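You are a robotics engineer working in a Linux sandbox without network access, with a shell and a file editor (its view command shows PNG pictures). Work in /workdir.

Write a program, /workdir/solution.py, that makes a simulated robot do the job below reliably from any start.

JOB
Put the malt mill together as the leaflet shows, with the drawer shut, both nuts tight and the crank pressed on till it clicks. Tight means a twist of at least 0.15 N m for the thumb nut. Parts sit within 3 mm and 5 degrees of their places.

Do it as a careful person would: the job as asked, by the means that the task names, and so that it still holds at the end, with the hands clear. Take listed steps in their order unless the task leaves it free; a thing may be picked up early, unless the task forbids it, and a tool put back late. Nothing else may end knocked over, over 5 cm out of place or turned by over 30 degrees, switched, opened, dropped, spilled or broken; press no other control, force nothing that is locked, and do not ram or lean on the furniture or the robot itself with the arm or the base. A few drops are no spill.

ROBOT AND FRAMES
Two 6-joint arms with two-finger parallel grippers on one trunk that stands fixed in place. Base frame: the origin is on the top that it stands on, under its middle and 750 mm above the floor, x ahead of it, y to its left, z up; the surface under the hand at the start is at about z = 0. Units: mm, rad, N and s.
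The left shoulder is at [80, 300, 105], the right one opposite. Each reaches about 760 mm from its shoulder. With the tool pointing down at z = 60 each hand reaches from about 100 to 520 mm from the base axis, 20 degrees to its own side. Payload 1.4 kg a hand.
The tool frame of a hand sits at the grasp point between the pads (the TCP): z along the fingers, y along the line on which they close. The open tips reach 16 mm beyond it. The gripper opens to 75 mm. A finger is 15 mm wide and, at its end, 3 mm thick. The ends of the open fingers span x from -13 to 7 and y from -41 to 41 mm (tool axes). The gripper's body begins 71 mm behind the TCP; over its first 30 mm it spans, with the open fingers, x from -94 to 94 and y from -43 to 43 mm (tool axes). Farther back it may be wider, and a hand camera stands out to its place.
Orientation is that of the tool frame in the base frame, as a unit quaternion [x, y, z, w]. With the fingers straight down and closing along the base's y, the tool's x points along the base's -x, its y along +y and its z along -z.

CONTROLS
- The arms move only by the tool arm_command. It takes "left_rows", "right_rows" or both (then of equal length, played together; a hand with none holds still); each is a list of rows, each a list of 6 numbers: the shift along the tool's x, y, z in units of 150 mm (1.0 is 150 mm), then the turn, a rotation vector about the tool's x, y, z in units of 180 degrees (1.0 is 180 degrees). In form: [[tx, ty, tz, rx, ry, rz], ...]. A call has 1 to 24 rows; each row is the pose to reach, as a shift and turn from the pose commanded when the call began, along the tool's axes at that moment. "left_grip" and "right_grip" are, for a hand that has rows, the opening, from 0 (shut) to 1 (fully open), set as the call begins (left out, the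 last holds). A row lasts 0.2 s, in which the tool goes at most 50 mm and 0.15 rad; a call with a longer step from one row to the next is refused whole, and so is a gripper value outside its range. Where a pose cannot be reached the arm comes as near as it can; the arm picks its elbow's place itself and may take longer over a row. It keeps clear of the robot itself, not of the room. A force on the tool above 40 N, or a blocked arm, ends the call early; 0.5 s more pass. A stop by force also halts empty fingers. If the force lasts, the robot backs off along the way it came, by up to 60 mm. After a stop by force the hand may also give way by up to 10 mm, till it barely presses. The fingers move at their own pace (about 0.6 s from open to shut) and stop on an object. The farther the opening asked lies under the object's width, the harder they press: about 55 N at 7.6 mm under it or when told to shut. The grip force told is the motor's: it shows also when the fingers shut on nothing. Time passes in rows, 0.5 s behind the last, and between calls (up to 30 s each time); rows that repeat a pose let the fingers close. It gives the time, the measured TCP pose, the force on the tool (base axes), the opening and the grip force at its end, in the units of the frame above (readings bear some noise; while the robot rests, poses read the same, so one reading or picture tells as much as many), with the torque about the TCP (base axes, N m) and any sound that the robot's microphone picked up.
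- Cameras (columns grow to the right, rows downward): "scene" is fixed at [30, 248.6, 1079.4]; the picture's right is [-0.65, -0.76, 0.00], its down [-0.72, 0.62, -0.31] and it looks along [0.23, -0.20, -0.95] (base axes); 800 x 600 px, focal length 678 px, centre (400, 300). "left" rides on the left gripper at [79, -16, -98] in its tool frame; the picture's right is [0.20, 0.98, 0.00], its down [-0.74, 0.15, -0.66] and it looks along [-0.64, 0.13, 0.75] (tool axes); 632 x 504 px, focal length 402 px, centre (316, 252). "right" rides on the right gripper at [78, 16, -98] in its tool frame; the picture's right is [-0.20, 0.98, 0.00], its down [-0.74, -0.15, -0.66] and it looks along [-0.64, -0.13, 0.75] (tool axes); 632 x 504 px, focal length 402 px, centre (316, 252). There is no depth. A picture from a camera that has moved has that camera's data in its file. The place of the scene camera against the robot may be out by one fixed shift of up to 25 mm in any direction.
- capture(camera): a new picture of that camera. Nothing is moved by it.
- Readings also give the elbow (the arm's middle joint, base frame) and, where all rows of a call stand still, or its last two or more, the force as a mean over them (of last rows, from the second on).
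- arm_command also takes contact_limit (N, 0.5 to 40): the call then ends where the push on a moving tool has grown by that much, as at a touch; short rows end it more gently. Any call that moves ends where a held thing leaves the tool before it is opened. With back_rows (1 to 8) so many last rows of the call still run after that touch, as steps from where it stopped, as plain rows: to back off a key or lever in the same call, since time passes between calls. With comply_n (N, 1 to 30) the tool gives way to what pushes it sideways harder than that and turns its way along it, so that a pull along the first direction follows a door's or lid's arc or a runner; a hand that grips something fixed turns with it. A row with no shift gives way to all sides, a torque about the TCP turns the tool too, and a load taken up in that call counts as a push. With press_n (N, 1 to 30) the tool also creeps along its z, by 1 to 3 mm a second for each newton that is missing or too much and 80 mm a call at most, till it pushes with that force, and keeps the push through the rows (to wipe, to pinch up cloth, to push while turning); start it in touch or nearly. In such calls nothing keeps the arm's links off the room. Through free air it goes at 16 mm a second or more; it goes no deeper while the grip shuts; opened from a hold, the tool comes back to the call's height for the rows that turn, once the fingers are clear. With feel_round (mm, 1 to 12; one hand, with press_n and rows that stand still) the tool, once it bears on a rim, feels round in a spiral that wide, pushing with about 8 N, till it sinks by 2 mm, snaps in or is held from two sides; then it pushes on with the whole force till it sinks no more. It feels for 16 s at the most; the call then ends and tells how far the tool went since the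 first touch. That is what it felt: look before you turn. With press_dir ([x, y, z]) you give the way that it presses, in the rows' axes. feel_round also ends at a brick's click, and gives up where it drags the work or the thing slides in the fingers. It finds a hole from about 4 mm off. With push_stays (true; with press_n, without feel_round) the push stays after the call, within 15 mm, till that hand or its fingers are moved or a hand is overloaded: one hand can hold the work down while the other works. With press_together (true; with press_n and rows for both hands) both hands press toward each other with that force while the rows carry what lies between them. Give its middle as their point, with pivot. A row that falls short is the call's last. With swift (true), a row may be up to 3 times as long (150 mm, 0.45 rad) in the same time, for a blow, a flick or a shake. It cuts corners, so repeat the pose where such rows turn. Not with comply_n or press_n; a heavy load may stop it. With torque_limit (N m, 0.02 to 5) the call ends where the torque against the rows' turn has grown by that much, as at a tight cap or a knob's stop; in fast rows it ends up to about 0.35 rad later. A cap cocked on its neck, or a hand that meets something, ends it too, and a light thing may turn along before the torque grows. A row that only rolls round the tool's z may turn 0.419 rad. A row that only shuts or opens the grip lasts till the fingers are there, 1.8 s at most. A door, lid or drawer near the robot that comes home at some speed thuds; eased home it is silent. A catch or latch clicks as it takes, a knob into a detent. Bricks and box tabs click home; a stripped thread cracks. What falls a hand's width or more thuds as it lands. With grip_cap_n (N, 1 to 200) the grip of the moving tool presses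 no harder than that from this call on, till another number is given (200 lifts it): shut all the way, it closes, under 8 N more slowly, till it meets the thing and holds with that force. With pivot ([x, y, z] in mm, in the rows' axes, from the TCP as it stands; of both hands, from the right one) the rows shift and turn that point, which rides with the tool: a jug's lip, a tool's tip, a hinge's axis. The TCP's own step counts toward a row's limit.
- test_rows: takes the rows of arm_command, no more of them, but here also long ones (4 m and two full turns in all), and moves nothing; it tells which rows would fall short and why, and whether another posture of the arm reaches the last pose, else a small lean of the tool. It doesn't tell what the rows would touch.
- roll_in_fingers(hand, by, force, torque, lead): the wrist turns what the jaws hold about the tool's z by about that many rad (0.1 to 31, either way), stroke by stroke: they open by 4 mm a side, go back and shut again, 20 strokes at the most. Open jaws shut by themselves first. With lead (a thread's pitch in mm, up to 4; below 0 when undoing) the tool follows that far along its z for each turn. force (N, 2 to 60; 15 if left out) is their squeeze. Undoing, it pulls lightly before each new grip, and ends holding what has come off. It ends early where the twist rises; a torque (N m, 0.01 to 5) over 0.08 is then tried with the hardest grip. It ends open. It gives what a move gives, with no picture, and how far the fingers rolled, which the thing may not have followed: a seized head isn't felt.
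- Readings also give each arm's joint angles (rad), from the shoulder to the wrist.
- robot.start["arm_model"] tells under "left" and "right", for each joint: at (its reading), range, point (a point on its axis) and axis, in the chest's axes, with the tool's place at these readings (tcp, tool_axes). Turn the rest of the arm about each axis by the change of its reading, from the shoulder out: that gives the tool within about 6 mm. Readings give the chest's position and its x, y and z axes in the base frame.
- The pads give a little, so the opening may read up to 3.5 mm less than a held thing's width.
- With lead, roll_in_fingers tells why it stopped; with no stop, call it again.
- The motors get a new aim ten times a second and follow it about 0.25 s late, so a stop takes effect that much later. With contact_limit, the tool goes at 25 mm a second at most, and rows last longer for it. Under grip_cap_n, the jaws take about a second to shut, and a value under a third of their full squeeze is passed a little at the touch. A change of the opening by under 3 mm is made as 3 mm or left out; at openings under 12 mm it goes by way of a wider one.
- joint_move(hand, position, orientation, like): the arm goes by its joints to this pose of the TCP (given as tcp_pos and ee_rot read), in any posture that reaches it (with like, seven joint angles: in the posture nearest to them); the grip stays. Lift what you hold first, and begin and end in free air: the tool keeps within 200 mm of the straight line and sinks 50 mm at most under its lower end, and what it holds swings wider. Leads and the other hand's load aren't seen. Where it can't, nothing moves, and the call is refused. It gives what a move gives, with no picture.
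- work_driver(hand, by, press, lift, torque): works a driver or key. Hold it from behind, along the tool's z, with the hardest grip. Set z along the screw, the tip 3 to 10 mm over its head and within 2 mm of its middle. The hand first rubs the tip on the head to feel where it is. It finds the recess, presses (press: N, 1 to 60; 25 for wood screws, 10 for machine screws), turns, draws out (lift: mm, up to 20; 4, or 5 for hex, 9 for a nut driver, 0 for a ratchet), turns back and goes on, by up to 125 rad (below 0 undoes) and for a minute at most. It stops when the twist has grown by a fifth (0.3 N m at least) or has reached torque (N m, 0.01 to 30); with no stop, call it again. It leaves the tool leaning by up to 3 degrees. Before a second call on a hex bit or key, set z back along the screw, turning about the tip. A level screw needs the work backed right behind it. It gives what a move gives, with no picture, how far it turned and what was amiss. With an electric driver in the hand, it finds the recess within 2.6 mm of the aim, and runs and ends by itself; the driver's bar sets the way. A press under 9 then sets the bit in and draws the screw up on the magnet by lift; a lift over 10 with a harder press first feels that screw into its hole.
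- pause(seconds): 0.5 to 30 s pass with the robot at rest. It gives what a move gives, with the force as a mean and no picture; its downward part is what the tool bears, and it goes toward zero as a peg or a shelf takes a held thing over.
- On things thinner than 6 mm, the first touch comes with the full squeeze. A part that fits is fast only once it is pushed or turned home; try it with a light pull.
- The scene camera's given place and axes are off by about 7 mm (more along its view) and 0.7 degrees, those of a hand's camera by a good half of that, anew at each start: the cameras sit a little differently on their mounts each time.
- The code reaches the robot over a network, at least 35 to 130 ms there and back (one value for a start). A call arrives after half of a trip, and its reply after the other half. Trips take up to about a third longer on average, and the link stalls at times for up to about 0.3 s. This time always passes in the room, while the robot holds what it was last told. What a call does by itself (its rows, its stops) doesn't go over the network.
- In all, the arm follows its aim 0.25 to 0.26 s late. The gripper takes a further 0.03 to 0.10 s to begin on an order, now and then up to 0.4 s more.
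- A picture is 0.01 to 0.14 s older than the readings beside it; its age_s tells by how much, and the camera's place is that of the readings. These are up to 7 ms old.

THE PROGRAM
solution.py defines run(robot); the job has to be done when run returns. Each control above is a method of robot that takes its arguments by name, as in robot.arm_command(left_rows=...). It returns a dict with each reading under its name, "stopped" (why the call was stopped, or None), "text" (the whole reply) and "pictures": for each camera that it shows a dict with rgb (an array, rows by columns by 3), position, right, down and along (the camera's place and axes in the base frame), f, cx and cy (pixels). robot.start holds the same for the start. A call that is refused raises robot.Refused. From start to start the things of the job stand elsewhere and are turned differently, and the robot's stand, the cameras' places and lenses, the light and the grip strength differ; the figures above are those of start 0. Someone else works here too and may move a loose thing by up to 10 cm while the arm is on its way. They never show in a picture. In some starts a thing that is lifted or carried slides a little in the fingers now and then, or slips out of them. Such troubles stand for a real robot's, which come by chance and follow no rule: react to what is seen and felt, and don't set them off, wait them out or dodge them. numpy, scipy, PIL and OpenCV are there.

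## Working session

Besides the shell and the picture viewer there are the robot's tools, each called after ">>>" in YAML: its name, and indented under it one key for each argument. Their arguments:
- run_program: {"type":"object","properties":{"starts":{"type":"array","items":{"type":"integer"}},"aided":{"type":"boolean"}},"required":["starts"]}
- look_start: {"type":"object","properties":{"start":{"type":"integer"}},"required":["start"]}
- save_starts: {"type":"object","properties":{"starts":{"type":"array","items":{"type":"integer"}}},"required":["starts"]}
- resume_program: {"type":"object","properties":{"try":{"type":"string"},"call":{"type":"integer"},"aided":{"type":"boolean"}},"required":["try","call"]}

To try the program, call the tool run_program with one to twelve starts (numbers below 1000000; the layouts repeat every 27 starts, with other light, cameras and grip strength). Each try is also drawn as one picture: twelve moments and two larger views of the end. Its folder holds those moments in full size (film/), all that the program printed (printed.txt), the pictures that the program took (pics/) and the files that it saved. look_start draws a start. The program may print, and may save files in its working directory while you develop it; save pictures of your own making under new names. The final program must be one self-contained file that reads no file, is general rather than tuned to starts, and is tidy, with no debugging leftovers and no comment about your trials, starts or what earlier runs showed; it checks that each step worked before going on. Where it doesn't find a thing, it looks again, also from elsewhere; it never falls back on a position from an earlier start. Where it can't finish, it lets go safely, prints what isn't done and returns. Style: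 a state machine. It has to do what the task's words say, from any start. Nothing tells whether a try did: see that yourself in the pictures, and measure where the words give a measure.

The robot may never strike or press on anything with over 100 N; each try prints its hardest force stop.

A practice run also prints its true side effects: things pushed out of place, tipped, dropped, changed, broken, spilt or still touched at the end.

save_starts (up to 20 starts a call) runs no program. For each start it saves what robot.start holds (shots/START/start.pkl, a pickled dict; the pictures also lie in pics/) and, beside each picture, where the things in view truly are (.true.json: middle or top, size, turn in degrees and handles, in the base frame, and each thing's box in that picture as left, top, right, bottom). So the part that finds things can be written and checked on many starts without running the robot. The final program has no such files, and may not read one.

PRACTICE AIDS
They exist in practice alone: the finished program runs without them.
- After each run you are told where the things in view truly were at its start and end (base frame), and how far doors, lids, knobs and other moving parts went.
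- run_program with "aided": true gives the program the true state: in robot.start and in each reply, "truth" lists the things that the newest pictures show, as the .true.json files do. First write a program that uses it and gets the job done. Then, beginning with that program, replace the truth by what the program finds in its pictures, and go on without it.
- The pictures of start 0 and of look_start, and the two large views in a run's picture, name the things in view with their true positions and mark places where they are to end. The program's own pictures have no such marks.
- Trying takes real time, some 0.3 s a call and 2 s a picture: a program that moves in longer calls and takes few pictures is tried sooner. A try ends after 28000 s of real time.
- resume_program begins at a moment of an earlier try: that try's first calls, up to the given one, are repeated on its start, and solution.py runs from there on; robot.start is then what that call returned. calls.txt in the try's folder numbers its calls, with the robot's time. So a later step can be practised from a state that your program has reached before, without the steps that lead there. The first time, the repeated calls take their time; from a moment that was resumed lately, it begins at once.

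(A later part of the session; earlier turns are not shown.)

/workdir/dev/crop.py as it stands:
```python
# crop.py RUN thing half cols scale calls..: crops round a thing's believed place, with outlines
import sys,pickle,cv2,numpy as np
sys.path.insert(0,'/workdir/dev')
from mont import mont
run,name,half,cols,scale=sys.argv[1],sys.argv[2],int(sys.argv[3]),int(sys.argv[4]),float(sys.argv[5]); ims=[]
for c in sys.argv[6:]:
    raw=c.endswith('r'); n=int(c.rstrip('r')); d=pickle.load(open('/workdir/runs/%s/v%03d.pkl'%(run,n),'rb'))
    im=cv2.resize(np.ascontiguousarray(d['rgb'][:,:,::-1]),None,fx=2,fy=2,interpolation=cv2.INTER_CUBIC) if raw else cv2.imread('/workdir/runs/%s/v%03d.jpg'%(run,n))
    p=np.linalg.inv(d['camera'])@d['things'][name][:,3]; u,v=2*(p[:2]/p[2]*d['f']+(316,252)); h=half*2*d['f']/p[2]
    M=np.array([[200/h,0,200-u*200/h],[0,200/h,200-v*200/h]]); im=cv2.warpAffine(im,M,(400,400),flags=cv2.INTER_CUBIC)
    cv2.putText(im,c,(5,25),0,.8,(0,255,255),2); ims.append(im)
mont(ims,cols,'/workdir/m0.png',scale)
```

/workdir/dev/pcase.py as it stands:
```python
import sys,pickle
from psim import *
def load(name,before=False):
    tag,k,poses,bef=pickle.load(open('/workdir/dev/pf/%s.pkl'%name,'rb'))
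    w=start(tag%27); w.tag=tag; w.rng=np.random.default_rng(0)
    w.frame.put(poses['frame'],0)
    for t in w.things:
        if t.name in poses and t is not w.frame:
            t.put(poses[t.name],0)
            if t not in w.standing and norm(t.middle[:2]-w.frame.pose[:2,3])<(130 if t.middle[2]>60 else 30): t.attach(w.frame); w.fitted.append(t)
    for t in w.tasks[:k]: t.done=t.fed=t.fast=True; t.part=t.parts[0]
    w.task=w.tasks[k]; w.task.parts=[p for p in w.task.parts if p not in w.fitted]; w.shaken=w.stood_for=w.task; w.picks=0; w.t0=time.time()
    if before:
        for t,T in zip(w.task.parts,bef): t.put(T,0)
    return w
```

```bash
cd /workdir; awk 'length>140 {print FILENAME":"FNR":"$0}' src/[0-9]*.py | grep -v "if TRACE"; echo; sed -n 30,60p src/70_grasps.py; grep -n "solids(\|obstacles(" dev/psim.py dev/sim.py dev/cs.py dev/vm.py dev/crop.py dev/pcase.py dev/fake.py
```

```text
src/30_belief.py:168:        J[:, self.at] = np.hstack([joints, (joints * gravity_torques(self.side, self.q, self.burden))[:, 1:5], in_tool[6][:, :5], np.eye(6), joints])
src/40_vision.py:242:                terms[view] = np.linalg.solve(np.eye(6) + information @ play, np.c_[information, weighted @ offsets + information @ own[view]])
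src/50_motion.py:123:            way.append(next((j for j in range(len(nodes) - 1, k + 1, -1) if effort(nodes[k], nodes[j], spent[j] - spent[k] + 3) < np.inf), k + 1))
src/50_motion.py:226:        return self.play(np.vstack([np.tile(now, (extra, 1)), q]), np.vstack([np.linspace(self.spring, springs[0], extra + 1)[1:], springs]))
src/60_world.py:115:        fit.good = fit.amount > (plenty if least >= SURE_FIT else 12) and fit.quality > least * np.clip(0.4 + 4.7 / fit.amount ** 0.5, 0.7, 1)
src/60_world.py:141:        places = np.array(list(itertools.product(*(np.arange(a, b + step, step) for a, b in zip(low, high)), [0 if thing in self.standing else 7])))
src/60_world.py:180:            try_out(search(shape, T[None], loose / 4, views, 0.2 * step)[0] for T in pose(bulk) @ QUARTER_TURNS[1:] @ pose(-bulk) @ fits[0].pose)
src/60_world.py:195:        misses = sum(len(distinct(shape, np.array([T, fit.pose]), 8 + 0.1 * shape.radius, 2)) < 2 for kind, T in self.mirages if kind is shape)
src/60_world.py:200:        return np.min([(np.abs(apply(inv(board.pose), points))[:, :2] - board.shape.high[:2]).max(1) for board in self.boards if board.known]
src/60_world.py:270:        ends = [(Fit(LONG_END, T, T, spread(1, 0.3 * DEG), views, solids, VIEW_PLAY).merit, k, T) for k, body in enumerate(bodies) for T in body @ HALF_TURN]
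src/60_world.py:298:        fits = [fit for view in best for fit in self.candidates(self.frame, [view], (200, -260), (500, 260), spread(20, (0.06, 0.06, 0.15)))]
src/70_grasps.py:178:        total[g, t] = least[g, t] + (crowding(hand, q, pinch.loose, [thing], need) + crowding(hand, q[:, :1], pinch.shut, [thing], need)) / 2
src/70_grasps.py:252:                          for move in placings(holds[0].hand.other, thing, pinch, pinch.tools, np.full(len(pinch.tools), pinch.cost), seat, 3))
src/70_grasps.py:268:            free = np.minimum(*(move.hand.clearance(q[rows, 0], move.pinch.wide, [thing, move.hand.other]) for move, q in zip(pair, postures)))
src/80_skills.py:165:        """Looks with both cameras and lines the load up again, `distance` from home and, at later attempts, a little aside.  Returns that shift."""
src/80_skills.py:237:        worth = np.minimum(room, 45) + 0.4 * np.minimum(room, 130) - 0.08 * np.abs(norm(np.abs(spots[:, :2]) - LINK_ENDS[0, :2]) - 300) - 0.03 * norm(spots - thing.middle)
src/90_job.py:48:            *(Task("the " + roller.name, [roller], Seat(frame, pose((0, y, AXLE_Z)) @ turns[:, None] @ ROLLS, 46 * Z, [0, 6, 11, 15, 18, 21]),
src/90_job.py:53:            *(Task("a thumb nut", self.nuts, Seat(frame, pose((x, 0, 152.2)) @ about(Z, TURNS), 14 * Z, [4.5], detours=about(Z, -SWEEP), lean=50 * DEG),
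src/90_job.py:219:            if part in (self.look(hand, self.frame, part) if k < 2 else self.observe(hand, [self.frame, part], part.middle, away_from=sights)):
src/90_job.py:222:            if k and sights and far < 0.7 * task.within[0] and turn < 0.7 * task.within[1] * DEG and np.trace(self.belief.cov(part.seen_from(self.frame)[1])[:3, :3]) < 1.5:
src/90_job.py:270:        cramped = np.maximum(168 - norm(apply(slides.stands, np.outer([-STUD_X, STUD_X], X))).min(1), 0)      # a nut this near the trunk is hard to turn

        return tools


class Poke:
    """One way to push a shape: with the tips of the shut fingers on the point, along `way`."""
    wide = loose = shut = 0
    STAND_OFF = 6

    def __init__(self, shape, point, way):
        fingers = SIGHTS[SIGHTS @ way > 0.2]
        first = unit(np.cross(fingers, (1, 2, 3)))
        tools = (from_axes(first, np.cross(fingers, first), fingers, point)[:, None] @ about(Z, np.arange(12) * PI / 6)).reshape(-1, 4, 4)
        tips = apply(tools, hand_balls(1, 0)[:12, :3]) - point - 16 * tools[:, None, :3, 2]
        first_tip = tips[np.arange(len(tips)), (tips @ way).argmax(1)]
        tools = pose(-0.5 * first_tip - (0.5 * first_tip @ way + self.STAND_OFF)[:, None] * way) @ tools @ back(16)
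        balls = hand_balls(1, 0)
        room = least_gap(apply(tools, balls[:, :3]) + 1000 * Z, balls[:, 3], [(shape, pose(1000 * Z))])
        self.way, self.tools = way, tools[room > self.STAND_OFF - 0.5]
        self.cost = 2 * (1 - self.tools[:, :3, 2] @ way)


POKES = {DRAWER: [Poke(DRAWER, np.array([0, -81.3, 27.1]), Y)], FRAME: [Poke(FRAME, np.array([-64, -12, 104]), X)]}
PINCHES = {
    FRAME: [Pinch(FRAME, [(x, y, 68) for x in range(-24, 25, 6) for y in (-45.5, 45.5)], [Y], 30, 0.5, spare=6, depths=[7]),
            Pinch(FRAME, [(x, y, 90) for x in (-53.2, 53.2) for y in (-12, 0, 12)], [X], 21.7, spare=7, depths=[8])],
    DRAWER: [Pinch(DRAWER, [(x, -54.2, 44) for x in (-15, 0, 15)], [Y], 7.9, depths=[3]),
             Pinch(DRAWER, [(x, y, 41) for x in (-67.7, 67.7) for y in (-35, -20)], [X], 4.8, 0.3, depths=[3]),
             Pinch(DRAWER, [(x, -54.2, 44) for x in (-50, -35, 35, 50)], [Y], 7.9, 0.8, depths=[3]),
             Pinch(DRAWER, [(x, y, 41) for x in (-67.7, 67.7) for y in (0, 20, 35)], [X], 4.8, 0.8, depths=[3]),
             Pinch(DRAWER, [(x, 51.9, 41) for x in (-45, -20, 0, 20, 45)], [Y], 4.8, 0.8, depths=[3])],
    **{shape: [Pinch(shape, [(x, 0, 0)], apply(about(X, np.arange(-2, 3) * PI / 12), Y), 31.8, abs(x) / 30, spare=6, depths=(7, 11))
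dev/psim.py:10:        sh=t.shape; fl=Floor(s.obstacles([t]),over_boards=True); mid=t.middle
```

```bash
cd /workdir; cat dev/ed.py; cat src/90_job.py
```

```text
import os
def _p(f): return '/workdir/src/'+os.path.basename(f)
def sub(f,a,b):
    f=_p(f); s=open(f).read(); assert s.count(a)==1,(f,a[:60],s.count(a)); open(f,'w').write(s.replace(a,b))
def cut(f,a,b,new):
    f=_p(f); s=open(f).read(); assert s.count(a)==1,(f,a[:60],s.count(a)); i=s.index(a); j=len(s) if b is None else s.index(b,i+1); open(f,'w').write(s[:i]+new+s[j:])
def add(f,new):
    open(_p(f),'a').write(new)
M='50_motion.py'; W='60_world.py'; G='70_grasps.py'; K='80_skills.py'; J='90_job.py'; V='40_vision.py'; B='30_belief.py'; S='20_shapes.py'; H='dev_hooks.py'


# ------------------------------------------------------------------------------------------ job

DRAWER_HOME, CRANK_HOME = pose((0, -9.7, 7.9)), pose((91.8, -SLOT_Y, AXLE_Z))
SWUNG = spread(1.5, np.array([10, 1.5, 1.5]) * DEG)      # the doubt about a crank that has been let go
ROLLS = about(X, np.arange(-2, 3) * PI / 12)
TURNS = np.arange(-12, 12) * PI / 12
CRANK_TURNS = np.arange(-24, 24) * PI / 24
CRANK_COSTS = np.abs(CRANK_TURNS) + np.resize([0, 2, 2], 48)      # set on at a sixteenth of a turn, or several, it comes to hang plumb


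class Task:
    """One step of the leaflet: any one of the `parts` goes into the seat, by the skill `feed`, and is then made fast.

    It counts as seated `within` so many mm and degrees.
    """

    def __init__(self, label, parts, seat, feed, fasten=None, within=(2.8, 4.5)):
        self.label, self.parts, self.seat, self.feed, self.fasten, self.within = label, parts, seat, feed, fasten, within
        self.part, self.fed, self.fast, self.done, self.effort = None, False, False, False, 0

    def misfit(self):
        """The nearest of the seat's poses, and how far the part is from it in mm and rad, leaving out turns that do not matter."""
        local, homes = inv(self.seat.base.pose) @ self.part.pose, self.seat.poses
        axes = [X] if self.part.shape is CRANK else [X, Y, Z] if self.part.shape.spin is None else [self.part.shape.spin]
        home = homes[gap(homes, local)[1].argmin()]
        return home, norm((local - home)[:3, 3]), max(norm((local - home)[:3, :3] @ axis) for axis in axes)


class Job(Worker):
    """The state machine: each state is a method that returns the next one."""
    PATIENCE = 90     # the effort spent on one task: a state counts 1, a setback other than a slip 8

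    def __init__(self, robot):
        super().__init__(robot)
        self.tasks = self.list_tasks()
        self.task, self.move, self.stand, self.stood_for = self.tasks[0], None, None, None
        self.misses = 0      # how often the present grasp has been tried at the seat
        self.state = self.look_round

    def list_tasks(self):
        frame, (drive, short) = self.frame, self.rollers
        return [
            Task("the drawer", [self.drawer],
                 Seat(frame, DRAWER_HOME, -122 * Y, [45, 55, 65], detours=inv(DRAWER_HOME) @ drawer_at_mouth(*DRAWER_ENTRY[0])),
                 self.enter_drawer, self.shut_drawer, (2.4, 4.5)),
            *(Task("the " + roller.name, [roller], Seat(frame, pose((0, y, AXLE_Z)) @ turns[:, None] @ ROLLS, 46 * Z, [0, 6, 11, 15, 18, 21]),
                   self.insert, within=(6, 8))      # a roller that is not home hangs far higher
              for roller, y, turns in ((drive, -SLOT_Y, HALF_TURN[:1]), (short, SLOT_Y, HALF_TURN))),
            *(Task("a bearing cap", self.caps, Seat(frame, pose((x, 0, CHEEK_TOP)) @ HALF_TURN, 26 * Z, [0, 3, 6, 9]), self.insert)
              for x in (-STUD_X, STUD_X)),
            *(Task("a thumb nut", self.nuts, Seat(frame, pose((x, 0, 152.2)) @ about(Z, TURNS), 14 * Z, [4.5], detours=about(Z, -SWEEP), lean=50 * DEG),
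                   self.start_nut, self.screw, (2, 8)) for x in (-STUD_X, STUD_X)),
            Task("the crank", [self.crank], Seat(drive, pose(92.3 * X) @ about(X, CRANK_TURNS), 20 * X, [3], CRANK_COSTS), self.press_on),
            Task("the hopper", [self.hopper], Seat(frame, pose(LEDGE_Z * Z) @ HALF_TURN, 82 * Z, [0, 4]), self.insert),
            Task("the lid", [self.lid], Seat(self.hopper, pose(143 * Z) @ QUARTER_TURNS, 19 * Z, [0, 2]), self.insert)]

    def run(self):
        while self.state:
            if TRACE: dev_state(self)
            self.task.effort += 1
            try:
                self.state = self.state()
            except Exception as setback:
                if TRACE and not isinstance(setback, Setback): __import__('traceback').print_exc(file=sys.stdout)
                print(f"{self.task.label}: {setback}")
                self.task.effort += 0 if isinstance(setback, Slip) else 8
                self.state = self.choose
            if self.task.effort > self.PATIENCE and self.state in (self.choose, self.fasten) and not self.task.done:
                self.state = self.give_up

    @property
    def holder(self):
        return next((hand for hand in self.hands if hand.load), None)

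    # ---- states

    def look_round(self):
        self.survey()
        return self.choose

    def choose(self):
        """Works out, from what is known, what is to be done next."""
        if not self.explored:
            return self.look_round
        task = next((task for task in self.tasks if not task.done), None)
        if not task:
            return self.finish if self.task is self.tasks[0] else self.check_drawer
        self.task = task
        if not self.frame.known:
            self.relocate(self.frame)
        if self.holder:
            return self.carry
        if task.fed:
            return self.check
        task.parts = [part for part in task.parts if part not in self.fitted]
        for part in task.parts:
            if not part.known:
                self.relocate(part)
        if task in self.tasks[:2] and self.stood_for is not task:
            return self.stand_frame
        return self.fetch

    def stand_frame(self):
        """Slides the frame to where the drawer can be put in, and then to where the rest of the work is within reach."""
        slides = Slides(self.obstacles(self.mill), self.frame.pose)
        if self.stand is None:
            work = self.work_stand(slides)
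            self.stand = slides.stands[self.drawer_stand(slides, work) if self.task is self.tasks[0] else work]
            if TRACE: print('   stand', self.stand[:2, 3], log(self.stand)[5] / DEG, 'from', self.frame.pose[:2, 3], log(self.frame.pose)[5] / DEG)
        far, turn = gap(self.frame.pose, self.stand)
        path = slides.path(slides.nearest(self.stand))
        move, count = self.best_haul(path) if far > 12 or turn > 7 * DEG else (NO_MOVE, 0)
        if TRACE and count: print('   haul', move.hand.name, '%.1f' % move.cost, move.grasp[:3, 3], lean(self.frame.pose @ move.grasp), count, len(path))
        if count:
            self.drag(move, path[:count])
            return self.choose
        self.stand, self.stood_for = None, self.task
        return self.check_drawer if self.drawer in self.fitted else self.choose

    def fetch(self):
        """Picks up a part, with a grasp that takes it to its seat or else to a stopover."""
        task = self.task
        for thing in (*task.parts, task.seat.base):
            if thing.shape.spin is X:
                thing.relabel(about(X, np.arctan2(-thing.pose[2, 1], thing.pose[2, 2])))
        move, part = min(((plan(self.hands, part, task.seat), part) for part in task.parts), key=lambda option: option[0].cost)
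        for thing in task.parts if move.cost > 2 * REGRASP_COST else []:
            rests = stopovers(self.hands, thing, self.rests(thing), task.seat)
            option = plan(self.hands, thing, rests)
            for goal in (task.seat, rests.thinned()):
                if goal is task.seat or option.cost > NO_WAY:
                    option = cheapest([option, *(plan_handover(hand, thing, goal) for hand in self.hands)])
            if option.cost < move.cost:
                move, part = option, thing
        if not move.hand:
            part = task.parts[0]
            task.parts = task.parts[::-1]
            if not part.confirmed:
                self.miss(part, "cannot be taken where it lies")
            part.confirmed = False
            self.shove(part)
            return self.choose
        if TRACE: print('   fetch', part.name, '%.1f' % move.cost, move.hand.name, move.grasp[:3, 3], 'lean', lean(part.pose @ move.grasp), 'stopover' if move.cost > 6 else move.short)
        task.part, self.misses = part, 0
        seated = part.rides_on(self.frame)
        self.pick(move, part)
        self.lift(move.hand, -task.seat.length * task.seat.way_in if seated else LIFT * Z)
        return self.carry

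    def carry(self):
        """Takes what is held to its seat; if that cannot be done well, passes it to the other hand or puts it down to be taken anew."""
        hand, thing, seat = self.holder, self.holder.load, self.task.seat
        self.move = plan_held(hand, seat) if self.misses < 2 else NO_MOVE
        if self.move.cost > 2 * REGRASP_COST:
            rests = stopovers(self.hands, thing, self.rests(thing), seat)
            stopover = plan_held(hand, rests)
            holds = [Move(0, hand, hand.pinch, inv(thing.local), None, 0)] * (self.misses < 2)
            passing = handover(thing, holds, seat)
            if min(self.move.cost, stopover.cost, passing.cost) > NO_WAY:
                passing = handover(thing, holds, rests.thinned())
            if TRACE: print('   regrasp %.1f stopover %.1f passing %.1f' % (self.move.cost, stopover.cost, passing.cost), *([stopover.home[:3, 3], stopover.home[2, :3]] if stopover.hand else []))
            if passing.cost < min(stopover.cost, self.move.cost):
                self.misses += 1
                self.pass_over(passing)
                self.misses = 0
                return self.carry
            if stopover.cost < self.move.cost:
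                self.set_down(stopover, rests)
                return self.choose
        if np.isinf(self.move.cost):
            self.put_aside(hand)
            return self.choose
        self.misses += 1
        self.hover(self.move, seat)
        return self.feed

    def feed(self):
        task, move, seat, part = self.task, self.move, self.task.seat, self.task.part
        try:
            task.feed(move, seat)
        except Setback:
            if move.hand.load:
                move.hand.relax()
                left = (seat.along(move.home, seat.length) - part.pose)[:3, 3] @ seat.way_in
                self.lift(move.hand, left * seat.way_in)
            else:      # it may have stayed in its seat
                part.put(inv(self.frame.pose) @ seat.along(move.home, move.short), NUDGED, self.frame)
                task.fed, task.fast = True, not task.fasten and part is not self.crank
                move.hand.relax()
                move.hand.grip(move.pinch.loose)
                move.hand.withdraw(move.hand.pose, RETREAT)
            raise
        task.fed, task.fast = True, not task.fasten
        self.release(move.hand, self.frame, spread(0.7, DEG))
        if task.fasten:
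            self.look(move.hand.other, self.frame, part)
            return self.fasten
        if part is self.crank:
            part.put(CRANK_HOME, SWUNG, self.frame)
        else:
            part.put(move.home, spread(1.5, 1.5 * DEG), seat.base)
        return self.check

    def fasten(self):
        self.task.effort += 3
        self.task.fasten(self.task.part, self.task.misfit()[0])
        self.task.fast = True
        return self.check

    def check(self):
        """Measures the part on the mill, from as many places as it takes to be sure."""
        task, part, sights = self.task, self.task.part, []
        task.done, self.fitted = False, [thing for thing in self.fitted if thing is not part]
        for k, hand in enumerate(3 * sorted(self.hands, key=lambda hand: norm(hand.pose[:3, 3] - part.middle))):
            if k >= 2:
                self.park(hand.other)
            if part in (self.look(hand, self.frame, part) if k < 2 else self.observe(hand, [self.frame, part], part.middle, away_from=sights)):
                sights.append(unit(part.middle - hand.camera.pose[:3, 3]))
            home, far, turn = task.misfit()
            if k and sights and far < 0.7 * task.within[0] and turn < 0.7 * task.within[1] * DEG and np.trace(self.belief.cov(part.seen_from(self.frame)[1])[:3, :3]) < 1.5:
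                break
        if not sights:
            task.fed = False
            self.relocate(part)
        home, far, turn = task.misfit()
        if TRACE: print('   check', k, len(sights), log(inv(task.seat.base.pose @ home) @ part.pose) * np.repeat([1, 57.3], 3))
        if far < task.seat.length + 10:
            part.attach(self.frame)
        if far > task.within[0] or turn > task.within[1] * DEG or not task.fast:
            aside = norm(np.cross((task.seat.base.pose @ home - part.pose)[:3, 3], task.seat.way_in))
            task.fed = bool(task.fasten) and aside < 5 and far < 0.7 * task.seat.length and turn < 15 * DEG
            if task.fed:
                return self.fasten
            raise Setback(f"it sits {far:.0f} mm and {turn / DEG:.0f} degrees off")
        if part.shape.spin is X:
            part.put(home, spread(0.4, 0.3 * DEG), self.frame)
        task.fed = task.done = True
        self.fitted.append(part)
        return self.choose

    def check_drawer(self):
        """The shut drawer may creep out when the frame is slid or jolted."""
        self.task = self.tasks[0]
        self.drawer.doubt(CREPT)
        return self.check

    def give_up(self):
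        """Puts down what is held and clears the hands."""
            if self.holder:
                self.put_aside(self.holder)
        return self.finish

    def finish(self):
        for hand in self.hands:
                self.park(hand)
        left = [task.label for task in self.tasks if not task.done]
        print("Not done: " + ", ".join(left) + "." if left else "The mill is put together.")

    # ---- where the frame is to stand

    def work_stand(self, slides):
        """The arm beside the rollers works best with the frame's length across its reach and the crank's end ahead."""
        side = np.sign(self.rollers[0].pose[1, 3]) if self.rollers[0].known else -1
        out = slides.stands[:, :2, 3] - LINK_ENDS[0, :2] * (1, side)
        askew = np.arccos(np.clip((unit(out) * (slides.stands @ about(Z, -side * 80 * DEG))[:, :2, 0]).sum(1), -1, 1))
        cramped = np.maximum(168 - norm(apply(slides.stands, np.outer([-STUD_X, STUD_X], X))).min(1), 0)      # a nut this near the trunk is hard to turn
        return np.argmin(((norm(out) - 320) / 60) ** 2 + (askew / (15 * DEG)) ** 2 + (15 / np.maximum(slides.room, 1)) ** 2
                         + (cramped / 14) ** 2 + slides.costs / 600)

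    def drawer_stand(self, slides, work):
        """A stand, little off the way to the stand `work`, with room and reach for the drawer before its mouth."""
        room = np.minimum(slides.floor.room_round(slides.stands, (-75, 85), (-205, -60)), slides.room - 5)
        costs = np.where(room > 4, (slides.costs + slides.costs_from(work)) / 150 + 8 / np.maximum(room, 4), np.inf)
        best = np.inf, None
        for _ in range(50):
            k = costs.argmin()
            if costs[k] + 3.5 > best[0] or np.isinf(costs[k]):
                break
            with self.frame.supposed(slides.stands[k]):
                cost = costs[k] + min(plan(self.hands, self.drawer, self.task.seat).cost, 12)
                with self.drawer.supposed(self.task.seat.along(DRAWER_HOME, 55)):
                    cost += plan(self.hands, self.drawer, Seat(self.frame, DRAWER_HOME, -55 * Y), POKES).cost
            best = min(best, (cost, k), key=lambda option: option[0])
            far, turn = gap(slides.stands[np.isfinite(costs)], slides.stands[k])
            costs[np.nonzero(np.isfinite(costs))[0][(far < 45) & (turn < 15 * DEG)]] = np.inf
        if best[1] is None:
            raise Setback("there is no room for it before the frame")
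        return best[1]


def run(robot):
    Job(robot).run()
```

```bash
cd /workdir; cat src/80_skills.py
```

```text
# --------------------------------------------------------------------------------------- skills

FRAME_FRICTION = 14
WEIGHTS = {DRIVE_ROLLER: 5.4, SHORT_ROLLER: 5.1, HOPPER: 3}
PITCH, NUT_TORQUE, SWEEP = 1.0, 0.25, 80 * DEG      # SWEEP is the first stroke on a nut
DRAWER_ENTRY = [(6, -6, 6, 1), (6, 6, 6, 1), (-6, 6, -8, 1), (-8, 9, -9, 0.5), (-8, 13, -8, 0), (-5, 20, -4, 0), (1.4, 30, 1, 0)]


def drawer_at_mouth(side_gap, depth, top_gap, skew):
    """The drawer's pose on the frame, given by how an upper back corner stands in the mouth and how far that corner leads."""
    return pose((71.5 - side_gap, depth - 60, 60.4 - top_gap), skew * np.array([-12, 0, 8]) * DEG) @ pose((-70.1, -54.3, -51.1))


class Worker(World):
    """The world, and the skills that change it."""

    def survey(self):
        views = []
        with self.wary(UNEXPLORED):
            for hand in self.hands:
                self.rise(hand)
            for hand in self.hands:
                self.park(hand)
            for hand in self.hands:
                own = self.tour(hand, TABLE_SPOTS[TABLE_SPOTS[:, 1] * hand.side > -130], 11)
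                self.park(hand)
                self.learn_mount(own[::2])
                views += own
        self.make_out(views)

    def make_out(self, views):
        """Finds the things in the views, the large ones first, which calibrate the arms for the small ones."""
        for view in views:
            view.place()
            view.overlook([])
        if not self.first_sight(views):
            raise Setback("the frame is not found")
        self.calibrate(views, [self.frame], ((0.6, 0.45), (0.45, 0.4), (0.3, 0.4), (0.25, 0.35)))
        self.face_frame(views)
        self.find(self.leaflet, views, (520, -250), (720, 250))
        large = [self.drawer, self.lid, self.hopper]
        for thing in large:
            self.find(thing, views)
        for board, side in zip(self.boards, (-1, 1)):
            self.find(board, views, (200, 275 * side - 175), (450, 275 * side + 175))
        self.calibrate(views, large + self.boards, ((0.3, 0.35), (0.15, 0.3)))
        self.explored = True
        for thing in (*large, *self.rollers, self.crank, *self.caps, *self.nuts):
            if not thing.known and not self.find(thing, views):
                with contextlib.suppress(Setback):
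                    self.relocate(thing)

    def neighbours(self, thing, point):
        """The other things that come near the point."""
        return [other for other in self.things if other.known and not other.rides_on(thing) and other is not self.leaflet
                and other.shape.heights(apply(inv(other.pose), point)[None]).min() < 50]

    def pick(self, move, thing):
        hand, pinch = move.hand, move.pinch
        if not hand.other.load:
            self.park(hand.other)
        hand.ready(pinch.wide)
        distances = APPROACH + np.array([0, 12, 24])
        outside = np.nan_to_num(hand.model.solve(thing.pose @ move.grasp @ back(distances)))
        k = np.where(joint_room(outside) > 0, np.minimum(hand.clearance(outside), 12), -np.inf).argmax()
        hand.travel(outside[k])
        for here, there in ((distances[k], 15), (15, 0)):
            tool = thing.pose @ move.grasp
            seen = self.look(hand, *self.neighbours(thing, tool[:3, 3]) * (there > 0), thing)
            if not hand.other.load and (thing not in seen if there and not thing.confirmed else thing.denied):
                hand.withdraw(hand.pose, max(APPROACH - here, 5))
                self.miss(thing)
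            tool = thing.pose @ move.grasp
            if np.isinf(pick_costs(hand, thing, pinch, tool[None], need=0)[0]):
                hand.withdraw(hand.pose, max(APPROACH - here, 5))
                raise Setback(f"the {thing.name} has to be taken another way")
            hand.settle(tool @ back(here), 5, 1)
            if not hand.line(tool @ back(there), 10):
                break
        arrived = (inv(hand.pose) @ tool)[2, 3] < 5
        if arrived:
            hand.settle(tool, 0.8, 2)
            if thing is self.frame:      # it does not give way to the first finger, which must come gently
                hand.grip(0, 25)
            hand.grip(0)
        if not arrived or not max(pinch.width - 4.5, 0.4 * pinch.width) < hand.opening < 1.05 * pinch.width + 2:
            if TRACE: print('   missed', arrived, hand.opening)
            hand.relax()
            hand.grip(pinch.wide)
            hand.withdraw(hand.pose, APPROACH)
            thing.doubt(NUDGED)
            if hand.other.load:
                raise Setback(f"the fingers missed the {thing.name}")
            self.miss(thing)
        to_thing = adjoint(inv(inv(hand.pose) @ thing.pose))
        thing.attach(hand.model, to_thing @ spread((0.4, 1.5, 0.4), np.array([2.5, 1.5, 2.5]) * DEG) @ to_thing.T)
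        hand.load, hand.pinch, hand.other.load, thing.confirmed = thing, pinch, None, False

    def pass_over(self, passing):
        giver, thing = passing.giving.hand, passing.giving.hand.load
        self.park(giver.other)
        giver.travel(giver.model.solve(passing.place @ inv(thing.local)))
        self.pick(passing.taking, thing)
        giver.model.burden, giver.other.model.burden = 0, giver.model.burden
        giver.grip(giver.pinch.wide)
        giver.withdraw(giver.pose, APPROACH)
        self.look(giver.other, thing)

    def lift(self, hand, shift):
        top, hand.model.burden = pose(shift) @ hand.pose, WEIGHTS.get(hand.load.shape, 1.5)
        hand.line(top, 8)
        hand.settle(top, 4, 2)
        if not self.look(hand, hand.load):
            self.look(hand, hand.load, afar=True)

    def guide(self, hand, goal, way, step=4.0, give=np.inf, most=np.inf):
        """Takes the tool along `way` to the pose `goal` in short steps, making up for the lag after each.

        It stops where it trails by `give` mm or pushes with `most` N, and returns how far it is short of the goal.
        With a `give`, it also yields to the sides.
        """
        hand.spring = np.zeros(6)
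        for _ in range(60):
            left = (goal[:3, 3] - hand.pose[:3, 3]) @ way
            if TRACE and (VERBOSE or left < 0.4 or hand.lag @ way > give): print('      left %.1f' % left, 'off', hand.pose[:3, 3] - goal[:3, 3] + left * way, '%.1f' % (gap(goal, hand.pose)[1] / DEG), 'lag', hand.lag, 'F', hand.force.round())
            if left < 0.4 or hand.lag @ way > give or -hand.force @ way > most:
                break
            if np.isfinite(give):
                hand.spring = hand.spring * 3.5 / max(norm(np.cross(hand.lag, way)), 3.5)
            aim = pose(-way * max(left - step, 0)) @ goal
            if not hand.line(between(pose(way * min(left, step)) @ hand.pose, aim, 0.6)):
                break
        return (goal[:3, 3] - hand.pose[:3, 3]) @ way

    def hover(self, move, seat):
        """Brings the load to the outer end of the seat's way, and lines it up by what both cameras see."""
        hand, thing = move.hand, move.hand.load
        things = list(dict.fromkeys([self.frame, seat.base, thing]))

        def tool(distance):
            return seat.along(move.home, distance) @ inv(thing.local)

        self.park(hand.other)
        outside = hand.model.solve(tool(seat.length + np.array([15, 10, 5, 0])))
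        hand.travel(outside[np.argmax(joint_room(outside) > 0)])
        seen = self.look(hand, *things)
        spot = seat.along(move.home, seat.length)[:3, 3]
        sight = unit(spot - hand.camera.pose[:3, 3])
        sights = [unit(sight - k * (sight @ seat.way_in) * seat.way_in) for k in range(3)]      # the second look is to be from the side
        for _ in range(2):
            seen += self.observe(hand.other, things, spot, [hand.model.solve(tool(move.short))], sights)
            if all(thing in seen for thing in things):
                break
            sights.append(unit(spot - hand.other.camera.pose[:3, 3]))
        if self.frame not in seen:
            self.miss(self.frame)
        hand.line(tool(seat.length), 5)
        for eye in (hand.other, hand):
            self.look(eye, *things)
        hand.settle(tool(seat.length), 1.2)

    def aim_anew(self, move, seat, distance, attempt):
        """Looks with both cameras and lines the load up again, `distance` from home and, at later attempts, a little aside.  Returns that shift."""
        hand, thing = move.hand, move.hand.load
        for eye in (hand.other, hand):
            self.look(eye, *dict.fromkeys([self.frame, seat.base, thing]))
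        if TRACE: print('    caught', log(inv(seat.along(move.home, distance)) @ thing.pose) * np.repeat([1, 57.3], 3))
        aside = pose(np.cross(seat.way_in, RANDOM.normal(size=3)) * min(0.2 * attempt, 1.2))
        hand.settle(aside @ seat.along(move.home, distance) @ inv(thing.local), 1.2)
        return aside

    def insert(self, move, seat):
        """Feeds the load into the seat; where it catches, it is drawn back a little and aimed anew."""
        hand, thing = move.hand, move.hand.load
        way, aside = seat.way_in, np.eye(4)
        for attempt in range(8):
            left = self.guide(hand, aside @ seat.along(move.home, move.short) @ inv(thing.local), way, give=3 + 3 * norm(way[:2]))
            if left < 1.5 + (seat.shorts.max() - move.short) * (attempt > 0):
                return
            hand.relax()
            hand.line(pose(-3 * way) @ hand.pose, 4)
            aside = self.aim_anew(move, seat, move.short + left + 3, attempt)
        raise Setback(f"the {thing.name} does not go in")

    def start_nut(self, move, seat):
        """Sets a nut on its stud and turns it, till the thread holds it against a light pull."""
        hand, nut, aside = move.hand, move.hand.load, np.eye(4)
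        for attempt in range(8):
            self.guide(hand, aside @ seat.along(move.home, move.short) @ inv(nut.local), -Z, give=3)
            self.twist(hand, self.frame.pose @ move.home, SWEEP, 0.8)
            hand.relax()
            at_rest = hand.q
            for _ in range(3):
                hand.line(pose(3 * Z) @ hand.pose, 4)
                if TRACE: print('      pull', hand.lag, hand.force.round())
                if hand.force[2] < -7 and hand.lag[2] > 2.5:
                    hand.play(np.tile(at_rest, (2, 1)), np.zeros(6))
                    return
            hand.spring = np.zeros(6)
            hand.line(seat.along(move.home, seat.length) @ inv(nut.local), 30)
            aside = self.aim_anew(move, seat, seat.length, attempt)
        raise Setback("the nut does not catch on its thread")

    def enter_drawer(self, move, seat):
        """Leads the drawer in by an upper back corner, rests that in the mouth's corner and swings the rest in after it."""
        hand, way = move.hand, seat.way_in
        tools = self.frame.pose @ np.array([drawer_at_mouth(*stage) for stage in DRAWER_ENTRY]) @ inv(self.drawer.local)
        hand.settle(tools[0], 1.2)
        hand.follow(hand.model.solve(tools[1:]), 0.12)
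        for _ in range(3):
            left = (seat.along(move.home, move.short)[:3, 3] - self.drawer.pose[:3, 3]) @ way
            if TRACE: print('      left %.1f' % left, log(inv(seat.along(move.home, move.short + left)) @ self.drawer.pose) * np.repeat([1, 57.3], 3), 'F', hand.force.round())
            if left < 4:
                return
            hand.line(pose(min(left, 10) * way) @ hand.pose, 4)
        if left > 14:
            raise Setback("the drawer does not go in")

    def release(self, hand, onto, noise, retreat=RETREAT):
        thing, tool = hand.load, hand.pose
        hand.relax()
        thing.attach(onto, noise)
        hand.load, hand.model.burden = None, 0
        hand.grip(hand.pinch.loose)
        hand.settle(tool, 1.5, 1)
        hand.withdraw(tool, retreat)

    def rests(self, thing):
        """Poses at which the thing can be put down, on the most open spots: a row for each side that it can lie on."""
        spots = np.array(list(itertools.product(range(140, 461, 10), range(-460, 461, 10), [0.0])))
        reach = norm((thing.shape.corners - thing.shape.pieces[0].mean(0))[:, :2]).max()
        room = Floor(self.obstacles([thing]), over_boards=True).room(spots) - reach
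        room[np.abs(self.beyond_boards(spots)) < 0.8 * reach + 5] = -np.inf
        spots[:, 2] = self.ground(spots)
        worth = np.minimum(room, 45) + 0.4 * np.minimum(room, 130) - 0.08 * np.abs(norm(np.abs(spots[:, :2]) - LINK_ENDS[0, :2]) - 300) - 0.03 * norm(spots - thing.middle)
        chosen = []
        while len(chosen) < 7 and (not chosen or room[worth.argmax()] > 8 and worth.max() > -np.inf):
            chosen.append(spots[worth.argmax()])
            worth[norm(spots - chosen[-1]) < 110] = -np.inf
        lying = np.array([thing.shape.resting(up, np.inf)[0] for up in thing.shape.ups])
        return (pose(chosen)[:, None] @ about(Z, np.arange(24) * PI / 12)).reshape(-1, 4, 4) @ lying[:, None]

    def set_down(self, move, seat):
        hand, thing = move.hand, move.hand.load
        self.park(hand.other)
        hand.travel(hand.model.solve(seat.along(move.home, seat.length) @ inv(thing.local)))
        self.look(hand, *self.neighbours(thing, move.home[:3, 3]), thing)
        hand.line(seat.along(move.home, move.short + 8) @ inv(thing.local), 8)
        hand.spring = np.zeros(6)
        self.guide(hand, seat.along(move.home, move.short - 4) @ inv(thing.local), -Z, give=2.5)
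        self.release(hand, None, spread(1, 2 * DEG), APPROACH)
        thing.local = levelled(thing.pose, max(thing.shape.ups, key=lambda up: thing.pose[2, :3] @ up))
        if not self.look(hand, thing):
            thing.lose()

    def put_aside(self, hand):
        """Puts the load down wherever it can be, if need be from a little height."""
        seat = Seat(None, self.rests(hand.load), 25 * Z, (0, 8, 16))
        move = plan_held(hand, seat)
        if np.isinf(move.cost):
            raise Setback("no place is found to put it down")
        self.set_down(move, seat)

    def touch(self, move, thing):
        """Brings the shut fingertips to stand just before the thing."""
        hand, things = move.hand, dict.fromkeys([self.frame, thing])
        hand.ready(0)
        hand.travel(hand.model.solve(thing.pose @ move.grasp @ back(APPROACH)))
        self.look(hand, *things)
        hand.line(thing.pose @ move.grasp @ back(10), 10)
        self.look(hand, *things)
        hand.settle(thing.pose @ move.grasp, 1.5, 3)

    def shut_drawer(self, drawer, home):
        """Pushes the drawer gently home with the fingertips."""
        seat = Seat(self.frame, home, -Y * max((home - drawer.local)[1, 3], 1))
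        move = plan(self.hands, drawer, seat, POKES)
        if not move.hand:
            raise Setback("no hand can push the drawer")
        hand, way = move.hand, seat.way_in
        self.park(hand.other)
        self.touch(move, drawer)
        left = self.guide(hand, pose((Poke.STAND_OFF + 8) * way) @ seat.along(home, 0) @ move.grasp, way, 6, most=12)
        hand.relax()
        hand.withdraw(pose(-8 * way) @ hand.pose, 20)
        drawer.put(pose(-max(left - 8, 0) * Y) @ home, spread((1, 3, 1), DEG), self.frame)

    def best_shove(self, thing):
        """The Move with which the fingertips push a thing to the most open spot near by."""
        shape, moves = thing.shape, []
        floor = Floor(self.obstacles([thing]), over_boards=self.ground(thing.middle[None])[0] > 0)
        distances, heart = np.arange(0, 101, 10), shape.pieces[0].mean(0)
        for way in apply(about(Z, np.arange(16) * PI / 8), X):
            points = apply(thing.pose, shape.skin) + np.outer(distances, way)[:, None]
            room, by_robot = floor.room(points).min(1), np.maximum(170 - points[..., 0].mean(1), 0)
            worth = (np.minimum(room, 70) - 0.15 * distances - 0.5 * by_robot)[:np.cumprod(room >= min(room[0] - 2, 4)).sum()]
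            if len(worth) > 4:
                k, own_way = 4 + worth[4:].argmax(), way @ thing.pose[:3, :3]
                poke = Poke(shape, heart + own_way * ((shape.corners - heart) @ own_way).min(), own_way)
                seat = Seat(None, pose(distances[k] * way) @ thing.pose, -distances[k] * way, costs=(70 - worth[k]) / 15)
                moves.append(plan(self.hands, thing, seat, {shape: [poke]}))
        return cheapest(moves)

    def shove(self, thing):
        """Pushes a thing that no hand can take out into the open."""
        move = self.best_shove(thing)
        if not move.hand:
            raise Setback(f"no hand can get at the {thing.name}")
        hand, shift = move.hand, (move.home - thing.pose)[:3, 3]
        self.park(hand.other)
        self.touch(move, thing)
        self.guide(hand, pose(shift + Poke.STAND_OFF * unit(shift)) @ thing.pose @ move.grasp, unit(shift), 8, most=12)
        hand.relax()
        hand.withdraw(hand.pose, APPROACH)
        thing.local = move.home
        thing.lose()

    def back_up(self, hand):
        """Sets the hand's fingertips against the frame's far end, if they can get there.  Returns whether they did."""
        poke = POKES[FRAME][0]
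        costs = pick_costs(hand, self.frame, poke, self.frame.pose @ poke.tools) + poke.cost
        for g in np.argsort(costs)[:min(np.isfinite(costs).sum(), 60)]:
            tool = self.frame.pose @ poke.tools[g]
            if hand.clearance(hand.model.solve(tool @ back(np.array([0, APPROACH]))), 0, self.mill).min() > 25:
                self.touch(Move(0, hand, poke, poke.tools[g], None, 0), self.frame)
                way = self.frame.pose[:3, 0]
                self.guide(hand, pose((Poke.STAND_OFF + 4) * way) @ self.frame.pose @ poke.tools[g], way, most=6)
                return True
        return False

    def press_on(self, move, seat):
        """Sets the crank on its shaft and presses ever harder till it clicks, the other hand pressing back on the frame."""
        hand, way, self.sounds = move.hand, seat.way_in, ""
        self.insert(move, seat)
        backed = self.back_up(hand.other)
        start = hand.pose[:3, 3]
        try:
            for _ in range(20):
                push = -hand.force @ way
                if TRACE: print('      press %.1f %.1f' % (push, hand.other.force @ way), hand.pose[:3, 3] - start, hand.force.round())
                if "snap" in self.sounds or "click" in self.sounds:
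                    return
                if push > 36 or (hand.pose[:3, 3] - start) @ way > 30:
                    break
                if backed and hand.other.force @ way < push - 9:
                    hand.other.bear(-4 * way, hand.other.pose[:3, 3] + 16 * hand.other.pose[:3, 2])
                hand.bear(3.5 * way, self.crank.pose[:3, 3])
            raise Setback("the crank does not click")
        finally:
            hand.relax(0.5)
            if backed:
                hand.other.relax()
                hand.other.withdraw(pose(8 * way) @ hand.other.pose, RETREAT)
            hand.relax()

    def best_haul(self, path):
        """The Move that takes the frame farthest along the path, and how many of the path's poses it gets through."""
        best = -np.inf, NO_MOVE, 0
        for hand, pinch in itertools.product(self.hands, PINCHES[FRAME]):
            costs = pick_costs(hand, self.frame, pinch, self.frame.pose @ pinch.tools, need=3) + pinch.cost
            for grasp, cost in zip(pinch.tools[np.isfinite(costs)], costs[np.isfinite(costs)]):
                strains, q = strain(hand, path[:, None] @ grasp @ back(np.array([0, APPROACH])))
                count = np.isfinite(np.cumsum(strains)).sum()
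                if count > 2 and count / 3 - cost > best[0]:
                    count = np.cumprod(hand.clearance(q[:count, 0], pinch.wide, [*self.mill, hand.other]) > 5).sum()
                    gain = count / 3 - cost - 0.2 * strains[:count].max(initial=0)
                    if count > 2 and gain > best[0]:
                        best = gain, Move(cost, hand, pinch, grasp, None, 0), count
        return best[1:]

    def drag(self, move, path):
        """Slides the frame along the path."""
        frame = self.frame
        hand, start = move.hand, frame.pose
        self.pick(move, frame)
        path = path @ inv(start) @ frame.pose
        grasp, more_force, more_twist = inv(frame.local), np.zeros(3), 0
        try:
            for k in range(0, len(path) + 8, 3):
                part, to_come = path[min(k, len(path) - 2):k + 4], path[min(k + 1, len(path) - 1):k + 4]
                shift, turn = (part[-1] - part[0])[:3, 3], log(inv(part[0]) @ part[-1])[5] * Slides.ARM
                force, twist = (FRAME_FRICTION * value / np.hypot(norm(shift), turn) for value in (shift, turn))
                lever = frame.pose[:3, 3] + 65 * Z - hand.pose[:3, 3]      # pushed as if this low, it does not tip
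                torque = (twist * Slides.ARM * Z + np.cross(lever, force + more_force)) / 1000 + more_twist * Z
                moved = hand.exert(to_come @ grasp, force + more_force, torque)
                # The frame stays flat, however the tool gives; the lag tells how much more push it takes.
                aim = part[-1] @ grasp
                lag, askew = (aim - hand.pose)[:3, 3], log(aim @ inv(hand.pose))[3:]
                frame.local = inv(hand.pose) @ pose(aim[:3, 3] - lag * (1, 1, 0), -askew * Z) @ pose(-aim[:3, 3]) @ part[-1]
                more_force, more_twist = more_force + 0.25 * lag * (1, 1, 0), more_twist + 3 * askew[2]
                if TRACE: print('      drag lag', lag, askew / DEG, 'F', (force + more_force).round(), torque, 'read', hand.force.round(), hand.torque, '%.1f' % hand.opening, dev_truth(self, frame))
                if not moved or norm(askew) > 9 * DEG or norm(lag) > 25 or lag[2] < -7 or norm(more_force) > 20:
                    raise Setback("the frame does not slide as it should")
                if k + 4 >= len(path) and norm(lag) < 5:
                    break
        finally:
            if hand.load:
                for _ in range(2):
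                    hand.exert((frame.pose @ grasp)[None], np.zeros(3))
                hand.spring = np.zeros(6)
                frame.local = inv(hand.pose) @ pose(-frame.pose[2, 3] * Z) @ levelled(frame.pose)
                self.release(hand, None, spread(3, 3 * DEG), APPROACH)
                self.leave(frame)
                if not self.look(hand, frame):
                    self.confirm(frame)

    def twist(self, hand, axis, angle, pace=1.3):
        """Turns the tool clockwise round the z of the pose `axis`, bearing down a little.  Returns whether the twist grew tight."""
        shares = np.linspace(0, 1, 13)[1:]
        tools = axis @ pose(np.outer(shares, -Z), np.outer(shares, -angle * Z)) @ inv(axis) @ hand.pose
        return not hand.follow(hand.model.solve(tools), pace, torque_limit=NUT_TORQUE) and "torque" in hand.stopped

    def best_stroke(self, nut, home):
        """The Move that takes a nut, on its way down to `home`, where a long clockwise stroke begins, and that stroke's angle."""
        pinch, step, best = PINCHES[NUT][0], 5 * DEG, (0, NO_MOVE, 0)
        grasps = about(Z, -np.arange(72) * step) @ pinch.tools[np.abs(pinch.tools[:, 0, 1]) > 0.999][:, None]
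        tools = home @ pose(np.outer([0, 8], Z)) @ grasps[:, :, None]
        for hand in self.hands:
            costs, q = strain(hand, tools)
            rows = joint_room(q).min(-1) > 0.07
            costs[~rows] = np.inf
            if rows.any():
                costs[rows] += crowding(hand, q[rows, :1], pinch.wide, [nut], 1.5)
                gains = np.arange(40) - 0.3 * np.cumsum(np.stack([np.roll(costs, -k, 1) for k in range(40)], -1), -1)
                gains[np.isinf(strain(hand, tools @ back(RETREAT))[0])] = -np.inf
                g, start, count = np.unravel_index(gains.argmax(), gains.shape)
                best = max(best, (gains.max(), Move(0, hand, pinch, grasps[g, start], None, 0), count * step), key=lambda option: option[0])
        if best[2] < 45 * DEG:
            raise Setback("no hand can turn the nut")
        return best[1:]

    def screw(self, nut, home):
        """Runs a nut down its stud to `home` on the frame, stroke by stroke, till two strokes running stop at the full twist."""
        move, sweep = self.best_stroke(nut, self.frame.pose @ home)
        hand, width, stops = move.hand, move.pinch.width, 0
        if TRACE: print('   stroke', hand.name, sweep / DEG, lean(move.grasp))

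        def axis():
            return self.frame.pose @ pose(max((nut.local - home)[2, 3], 0) * Z) @ home

        self.park(hand.other)
        hand.ready(move.pinch.wide)
        hand.travel(hand.model.solve(axis() @ move.grasp @ back(RETREAT)))
        self.look(hand, self.frame, nut)
        hand.line(axis() @ move.grasp, 8)
        try:
            for count in range(int(11 * 2 * PI / sweep)):
                if count % 4 == 0:
                    self.look(hand, self.frame, nut)
                    if TRACE: print('      nut', count, (nut.local - home)[:3, 3], [t['centre'][2] for t in self.robot.now if 'nut' in t['name']], hand.force.round())
                hand.settle(axis() @ move.grasp, 2.5, 2)
                hand.grip(0)
                if not width - 4 < hand.opening < width + 2:
                    raise Setback("the fingers missed the nut")
                start = hand.pose
                stops = (stops + 1) * (self.twist(hand, axis(), 30 * DEG, 0.4) if stops else self.twist(hand, axis(), sweep))
                turned = gap(start, hand.pose)[1]
                nut.local = pose(-turned * PITCH / (2 * PI) * Z) @ nut.local
                nut.doubt(spread((0, 0, 0.15), 0))
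                if stops == 2:
                    return
                hand.grip(move.pinch.wide - 4)
                hand.follow(hand.model.solve(axis() @ about(Z, np.linspace(-turned, 0, 13)[1:]) @ move.grasp), 1.3)
            raise Setback("the nut does not come tight")
        finally:
            hand.grip(move.pinch.wide)
            hand.follow([hand.shifted(hand.q, 25 * Z)], 0.3)
```

```bash
cd /workdir; sed -n 160,169p src/30_belief.py; echo ...; sed -n 236,246p src/40_vision.py; echo ...; sed -n 112,128p src/50_motion.py; echo ...; sed -n 218,228p src/50_motion.py; echo ...; sed -n 170,180p src/70_grasps.py; echo ...; sed -n 245,272p src/70_grasps.py; grep -n "\.way\b" src/*.py dev/sim.py dev/psim.py dev/t_shove.py | cut -c1-160
```

```text
        q = joints_for(self.side, inv(self._foot()) @ T @ exp(-self.errors[15:21]))
        return q - self._bend(np.nan_to_num(q) - self.errors[:6])

    def jacobian(self):
        chain = self.links(self.q)
        in_tool = [adjoint(inv(chain[-1]) @ T) for T in chain[:6] + [pose(chain[0][:3, 3])]]
        joints = np.array([A[:, 3:] @ axis for A, axis in zip(in_tool, joint_axes(self.side))]).T
        J = np.zeros((6, len(self.belief.P)))
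        J[:, self.at] = np.hstack([joints, (joints * gravity_torques(self.side, self.q, self.burden))[:, 1:5], in_tool[6][:, :5], np.eye(6), joints])
        return J
...
                return
            terms, borne, self.amount = {}, 0, 0
            for view in own:
                offsets, J, trust, weight, support = view.match(shape, self.pose @ exp(own[view]), outlines[view], slack)
                weighted = moves @ J.T * trust * weight / slack ** 2
                information = weighted @ J @ moves
                terms[view] = np.linalg.solve(np.eye(6) + information @ play, np.c_[information, weighted @ offsets + information @ own[view]])
                borne, self.amount = borne + support @ weight, self.amount + weight.sum()
            self.information, self.pull = np.split(sum(terms.values()), [6], axis=1)
            step = moves @ np.linalg.solve(self.information + prior, self.pull[:, 0] + prior @ log(inv(self.pose) @ guess))
            own = {view: moves @ play @ term @ np.r_[-step, 1] for view, term in terms.items()}
...
                total += tolls(steps[k::batches]).sum() * stride(a, b) / len(steps)
                if total >= most * min(1, 1.3 * (k + 1) / batches):
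                    return np.inf
            return total

        if effort(*ends, stride(*ends) + 8) < np.inf:
            return [goal]
        nodes = self.low_way(goal, tolls, effort) or self.any_way(goal, lambda a, b: effort(a, b) < np.inf)
        spent, way = np.cumsum([0, *(effort(a, b) for a, b in itertools.pairwise(nodes))]), [0]
        while way[-1] < len(nodes) - 1:
            k = way[-1]
            way.append(next((j for j in range(len(nodes) - 1, k + 1, -1) if effort(nodes[k], nodes[j], spent[j] - spent[k] + 3) < np.inf), k + 1))
        return [nodes[k] for k in way[1:]]

    def low_way(self, goal, tolls, effort):
        """The cheapest way through a lattice of postures above and beside the straight way, if there is one."""
        cells = np.array(list(itertools.product(range(8), range(9), (0, -1, 1, -2, 2))))
...
    def exert(self, tools, force, torque=np.zeros(3)):
        """Moves through the true poses `tools`, after changing the push that it feels to this force and torque."""
        q, now = self.model.solve(tools), self.q
        if joint_room(q).min() < -0.03:
            raise Setback(f"the {self.name} arm cannot reach along its line")
        self.spring = sprung(self.side, now, -self.force, -self.torque)
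        springs = sprung(self.side, q, force, torque)
        extra = int(np.abs(springs[0] - self.spring).max() / 0.03)
        return self.play(np.vstack([np.tile(now, (extra, 1)), q]), np.vstack([np.linspace(self.spring, springs[0], extra + 1)[1:], springs]))

    def bear(self, force, point):
...
            least[*pairs.T] += postures(*pairs.T)[0]
    order = np.argsort(least, axis=None)[:min(np.isfinite(least).sum(), 2400)]
    total = np.full(least.shape, np.inf)
    for k in range(0, len(order), 80):
        g, t = np.unravel_index(order[k:k + 80], least.shape)
        if least[g[0], t[0]] + 0.5 > total.min() + slack:
            break
        q = postures(g, t)[1]
        total[g, t] = least[g, t] + (crowding(hand, q, pinch.loose, [thing], need) + crowding(hand, q[:, :1], pinch.shut, [thing], need)) / 2
    return [Move(row[t], hand, pinch, grasp, seat.poses[homes[t]], shorts[t]) for row, t, grasp in zip(total, total.argmin(1), grasps)]

...
    def hands_at(moves):
        balls = np.array([hand_balls(move.hand.side, round(move.pinch.wide)) for move in moves])
        balls = balls[:, (balls[0, :, 3] > 0) | (np.arange(balls.shape[1]) % 3 == 0)]
        return apply(np.array([move.grasp for move in moves]), balls[..., :3]), balls[0, :, 3]

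    holds, best = few(holds), NO_HANDOVER
    takes = holds and few(move for pinch in PINCHES[thing.shape]
                          for move in placings(holds[0].hand.other, thing, pinch, pinch.tools, np.full(len(pinch.tools), pinch.cost), seat, 3))
    if not takes:
        return best
    (centres, radii), theirs = hands_at(holds), hands_at(takes)
    apart = np.array([ball_gap(own[None], radii, *theirs) for own in centres])
    costs = np.add.outer([move.cost for move in holds], [move.cost for move in takes]) + REGRASP_COST
    costs += np.where(apart > HANDS_APART, 10 / np.maximum(apart - HANDS_APART + 5, 5), np.inf)
    places = pose(RANDOM.uniform(MEETING_LOW, MEETING_HIGH, (3000, 3)), Rotation.from_quat(RANDOM.normal(size=(3000, 4))).as_rotvec())
    for k in np.argsort(costs, axis=None)[:20]:
        pair = holds[k // len(takes)], takes[k % len(takes)]
        if costs.flat[k] + 0.5 > best.cost:
            break
        postures = [move.hand.model.solve(places[:, None] @ move.grasp @ back(np.array([0, APPROACH]))) for move in pair]
        room = np.minimum(*(joint_room(q).min(1) for q in postures))
        rows = np.argsort(-room)[:min((room > 0.1).sum(), 20)]
        if len(rows):
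            free = np.minimum(*(move.hand.clearance(q[rows, 0], move.pinch.wide, [thing, move.hand.other]) for move, q in zip(pair, postures)))
            arms = [move.hand.balls(q[rows, 0], move.pinch.wide) for move, q in zip(pair, postures)]
            more = np.where((free > 2 * FREE) & (ball_gap(*arms[0], *arms[1]) > HANDS_APART - 6), 0.1 / room[rows], np.inf)
            best = cheapest([best, Handover(costs.flat[k] + more.min(), *pair, places[rows[more.argmin()]])])
    return best
src/70_grasps.py:47:        self.way, self.tools = way, tools[room > self.STAND_OFF - 0.5]
```

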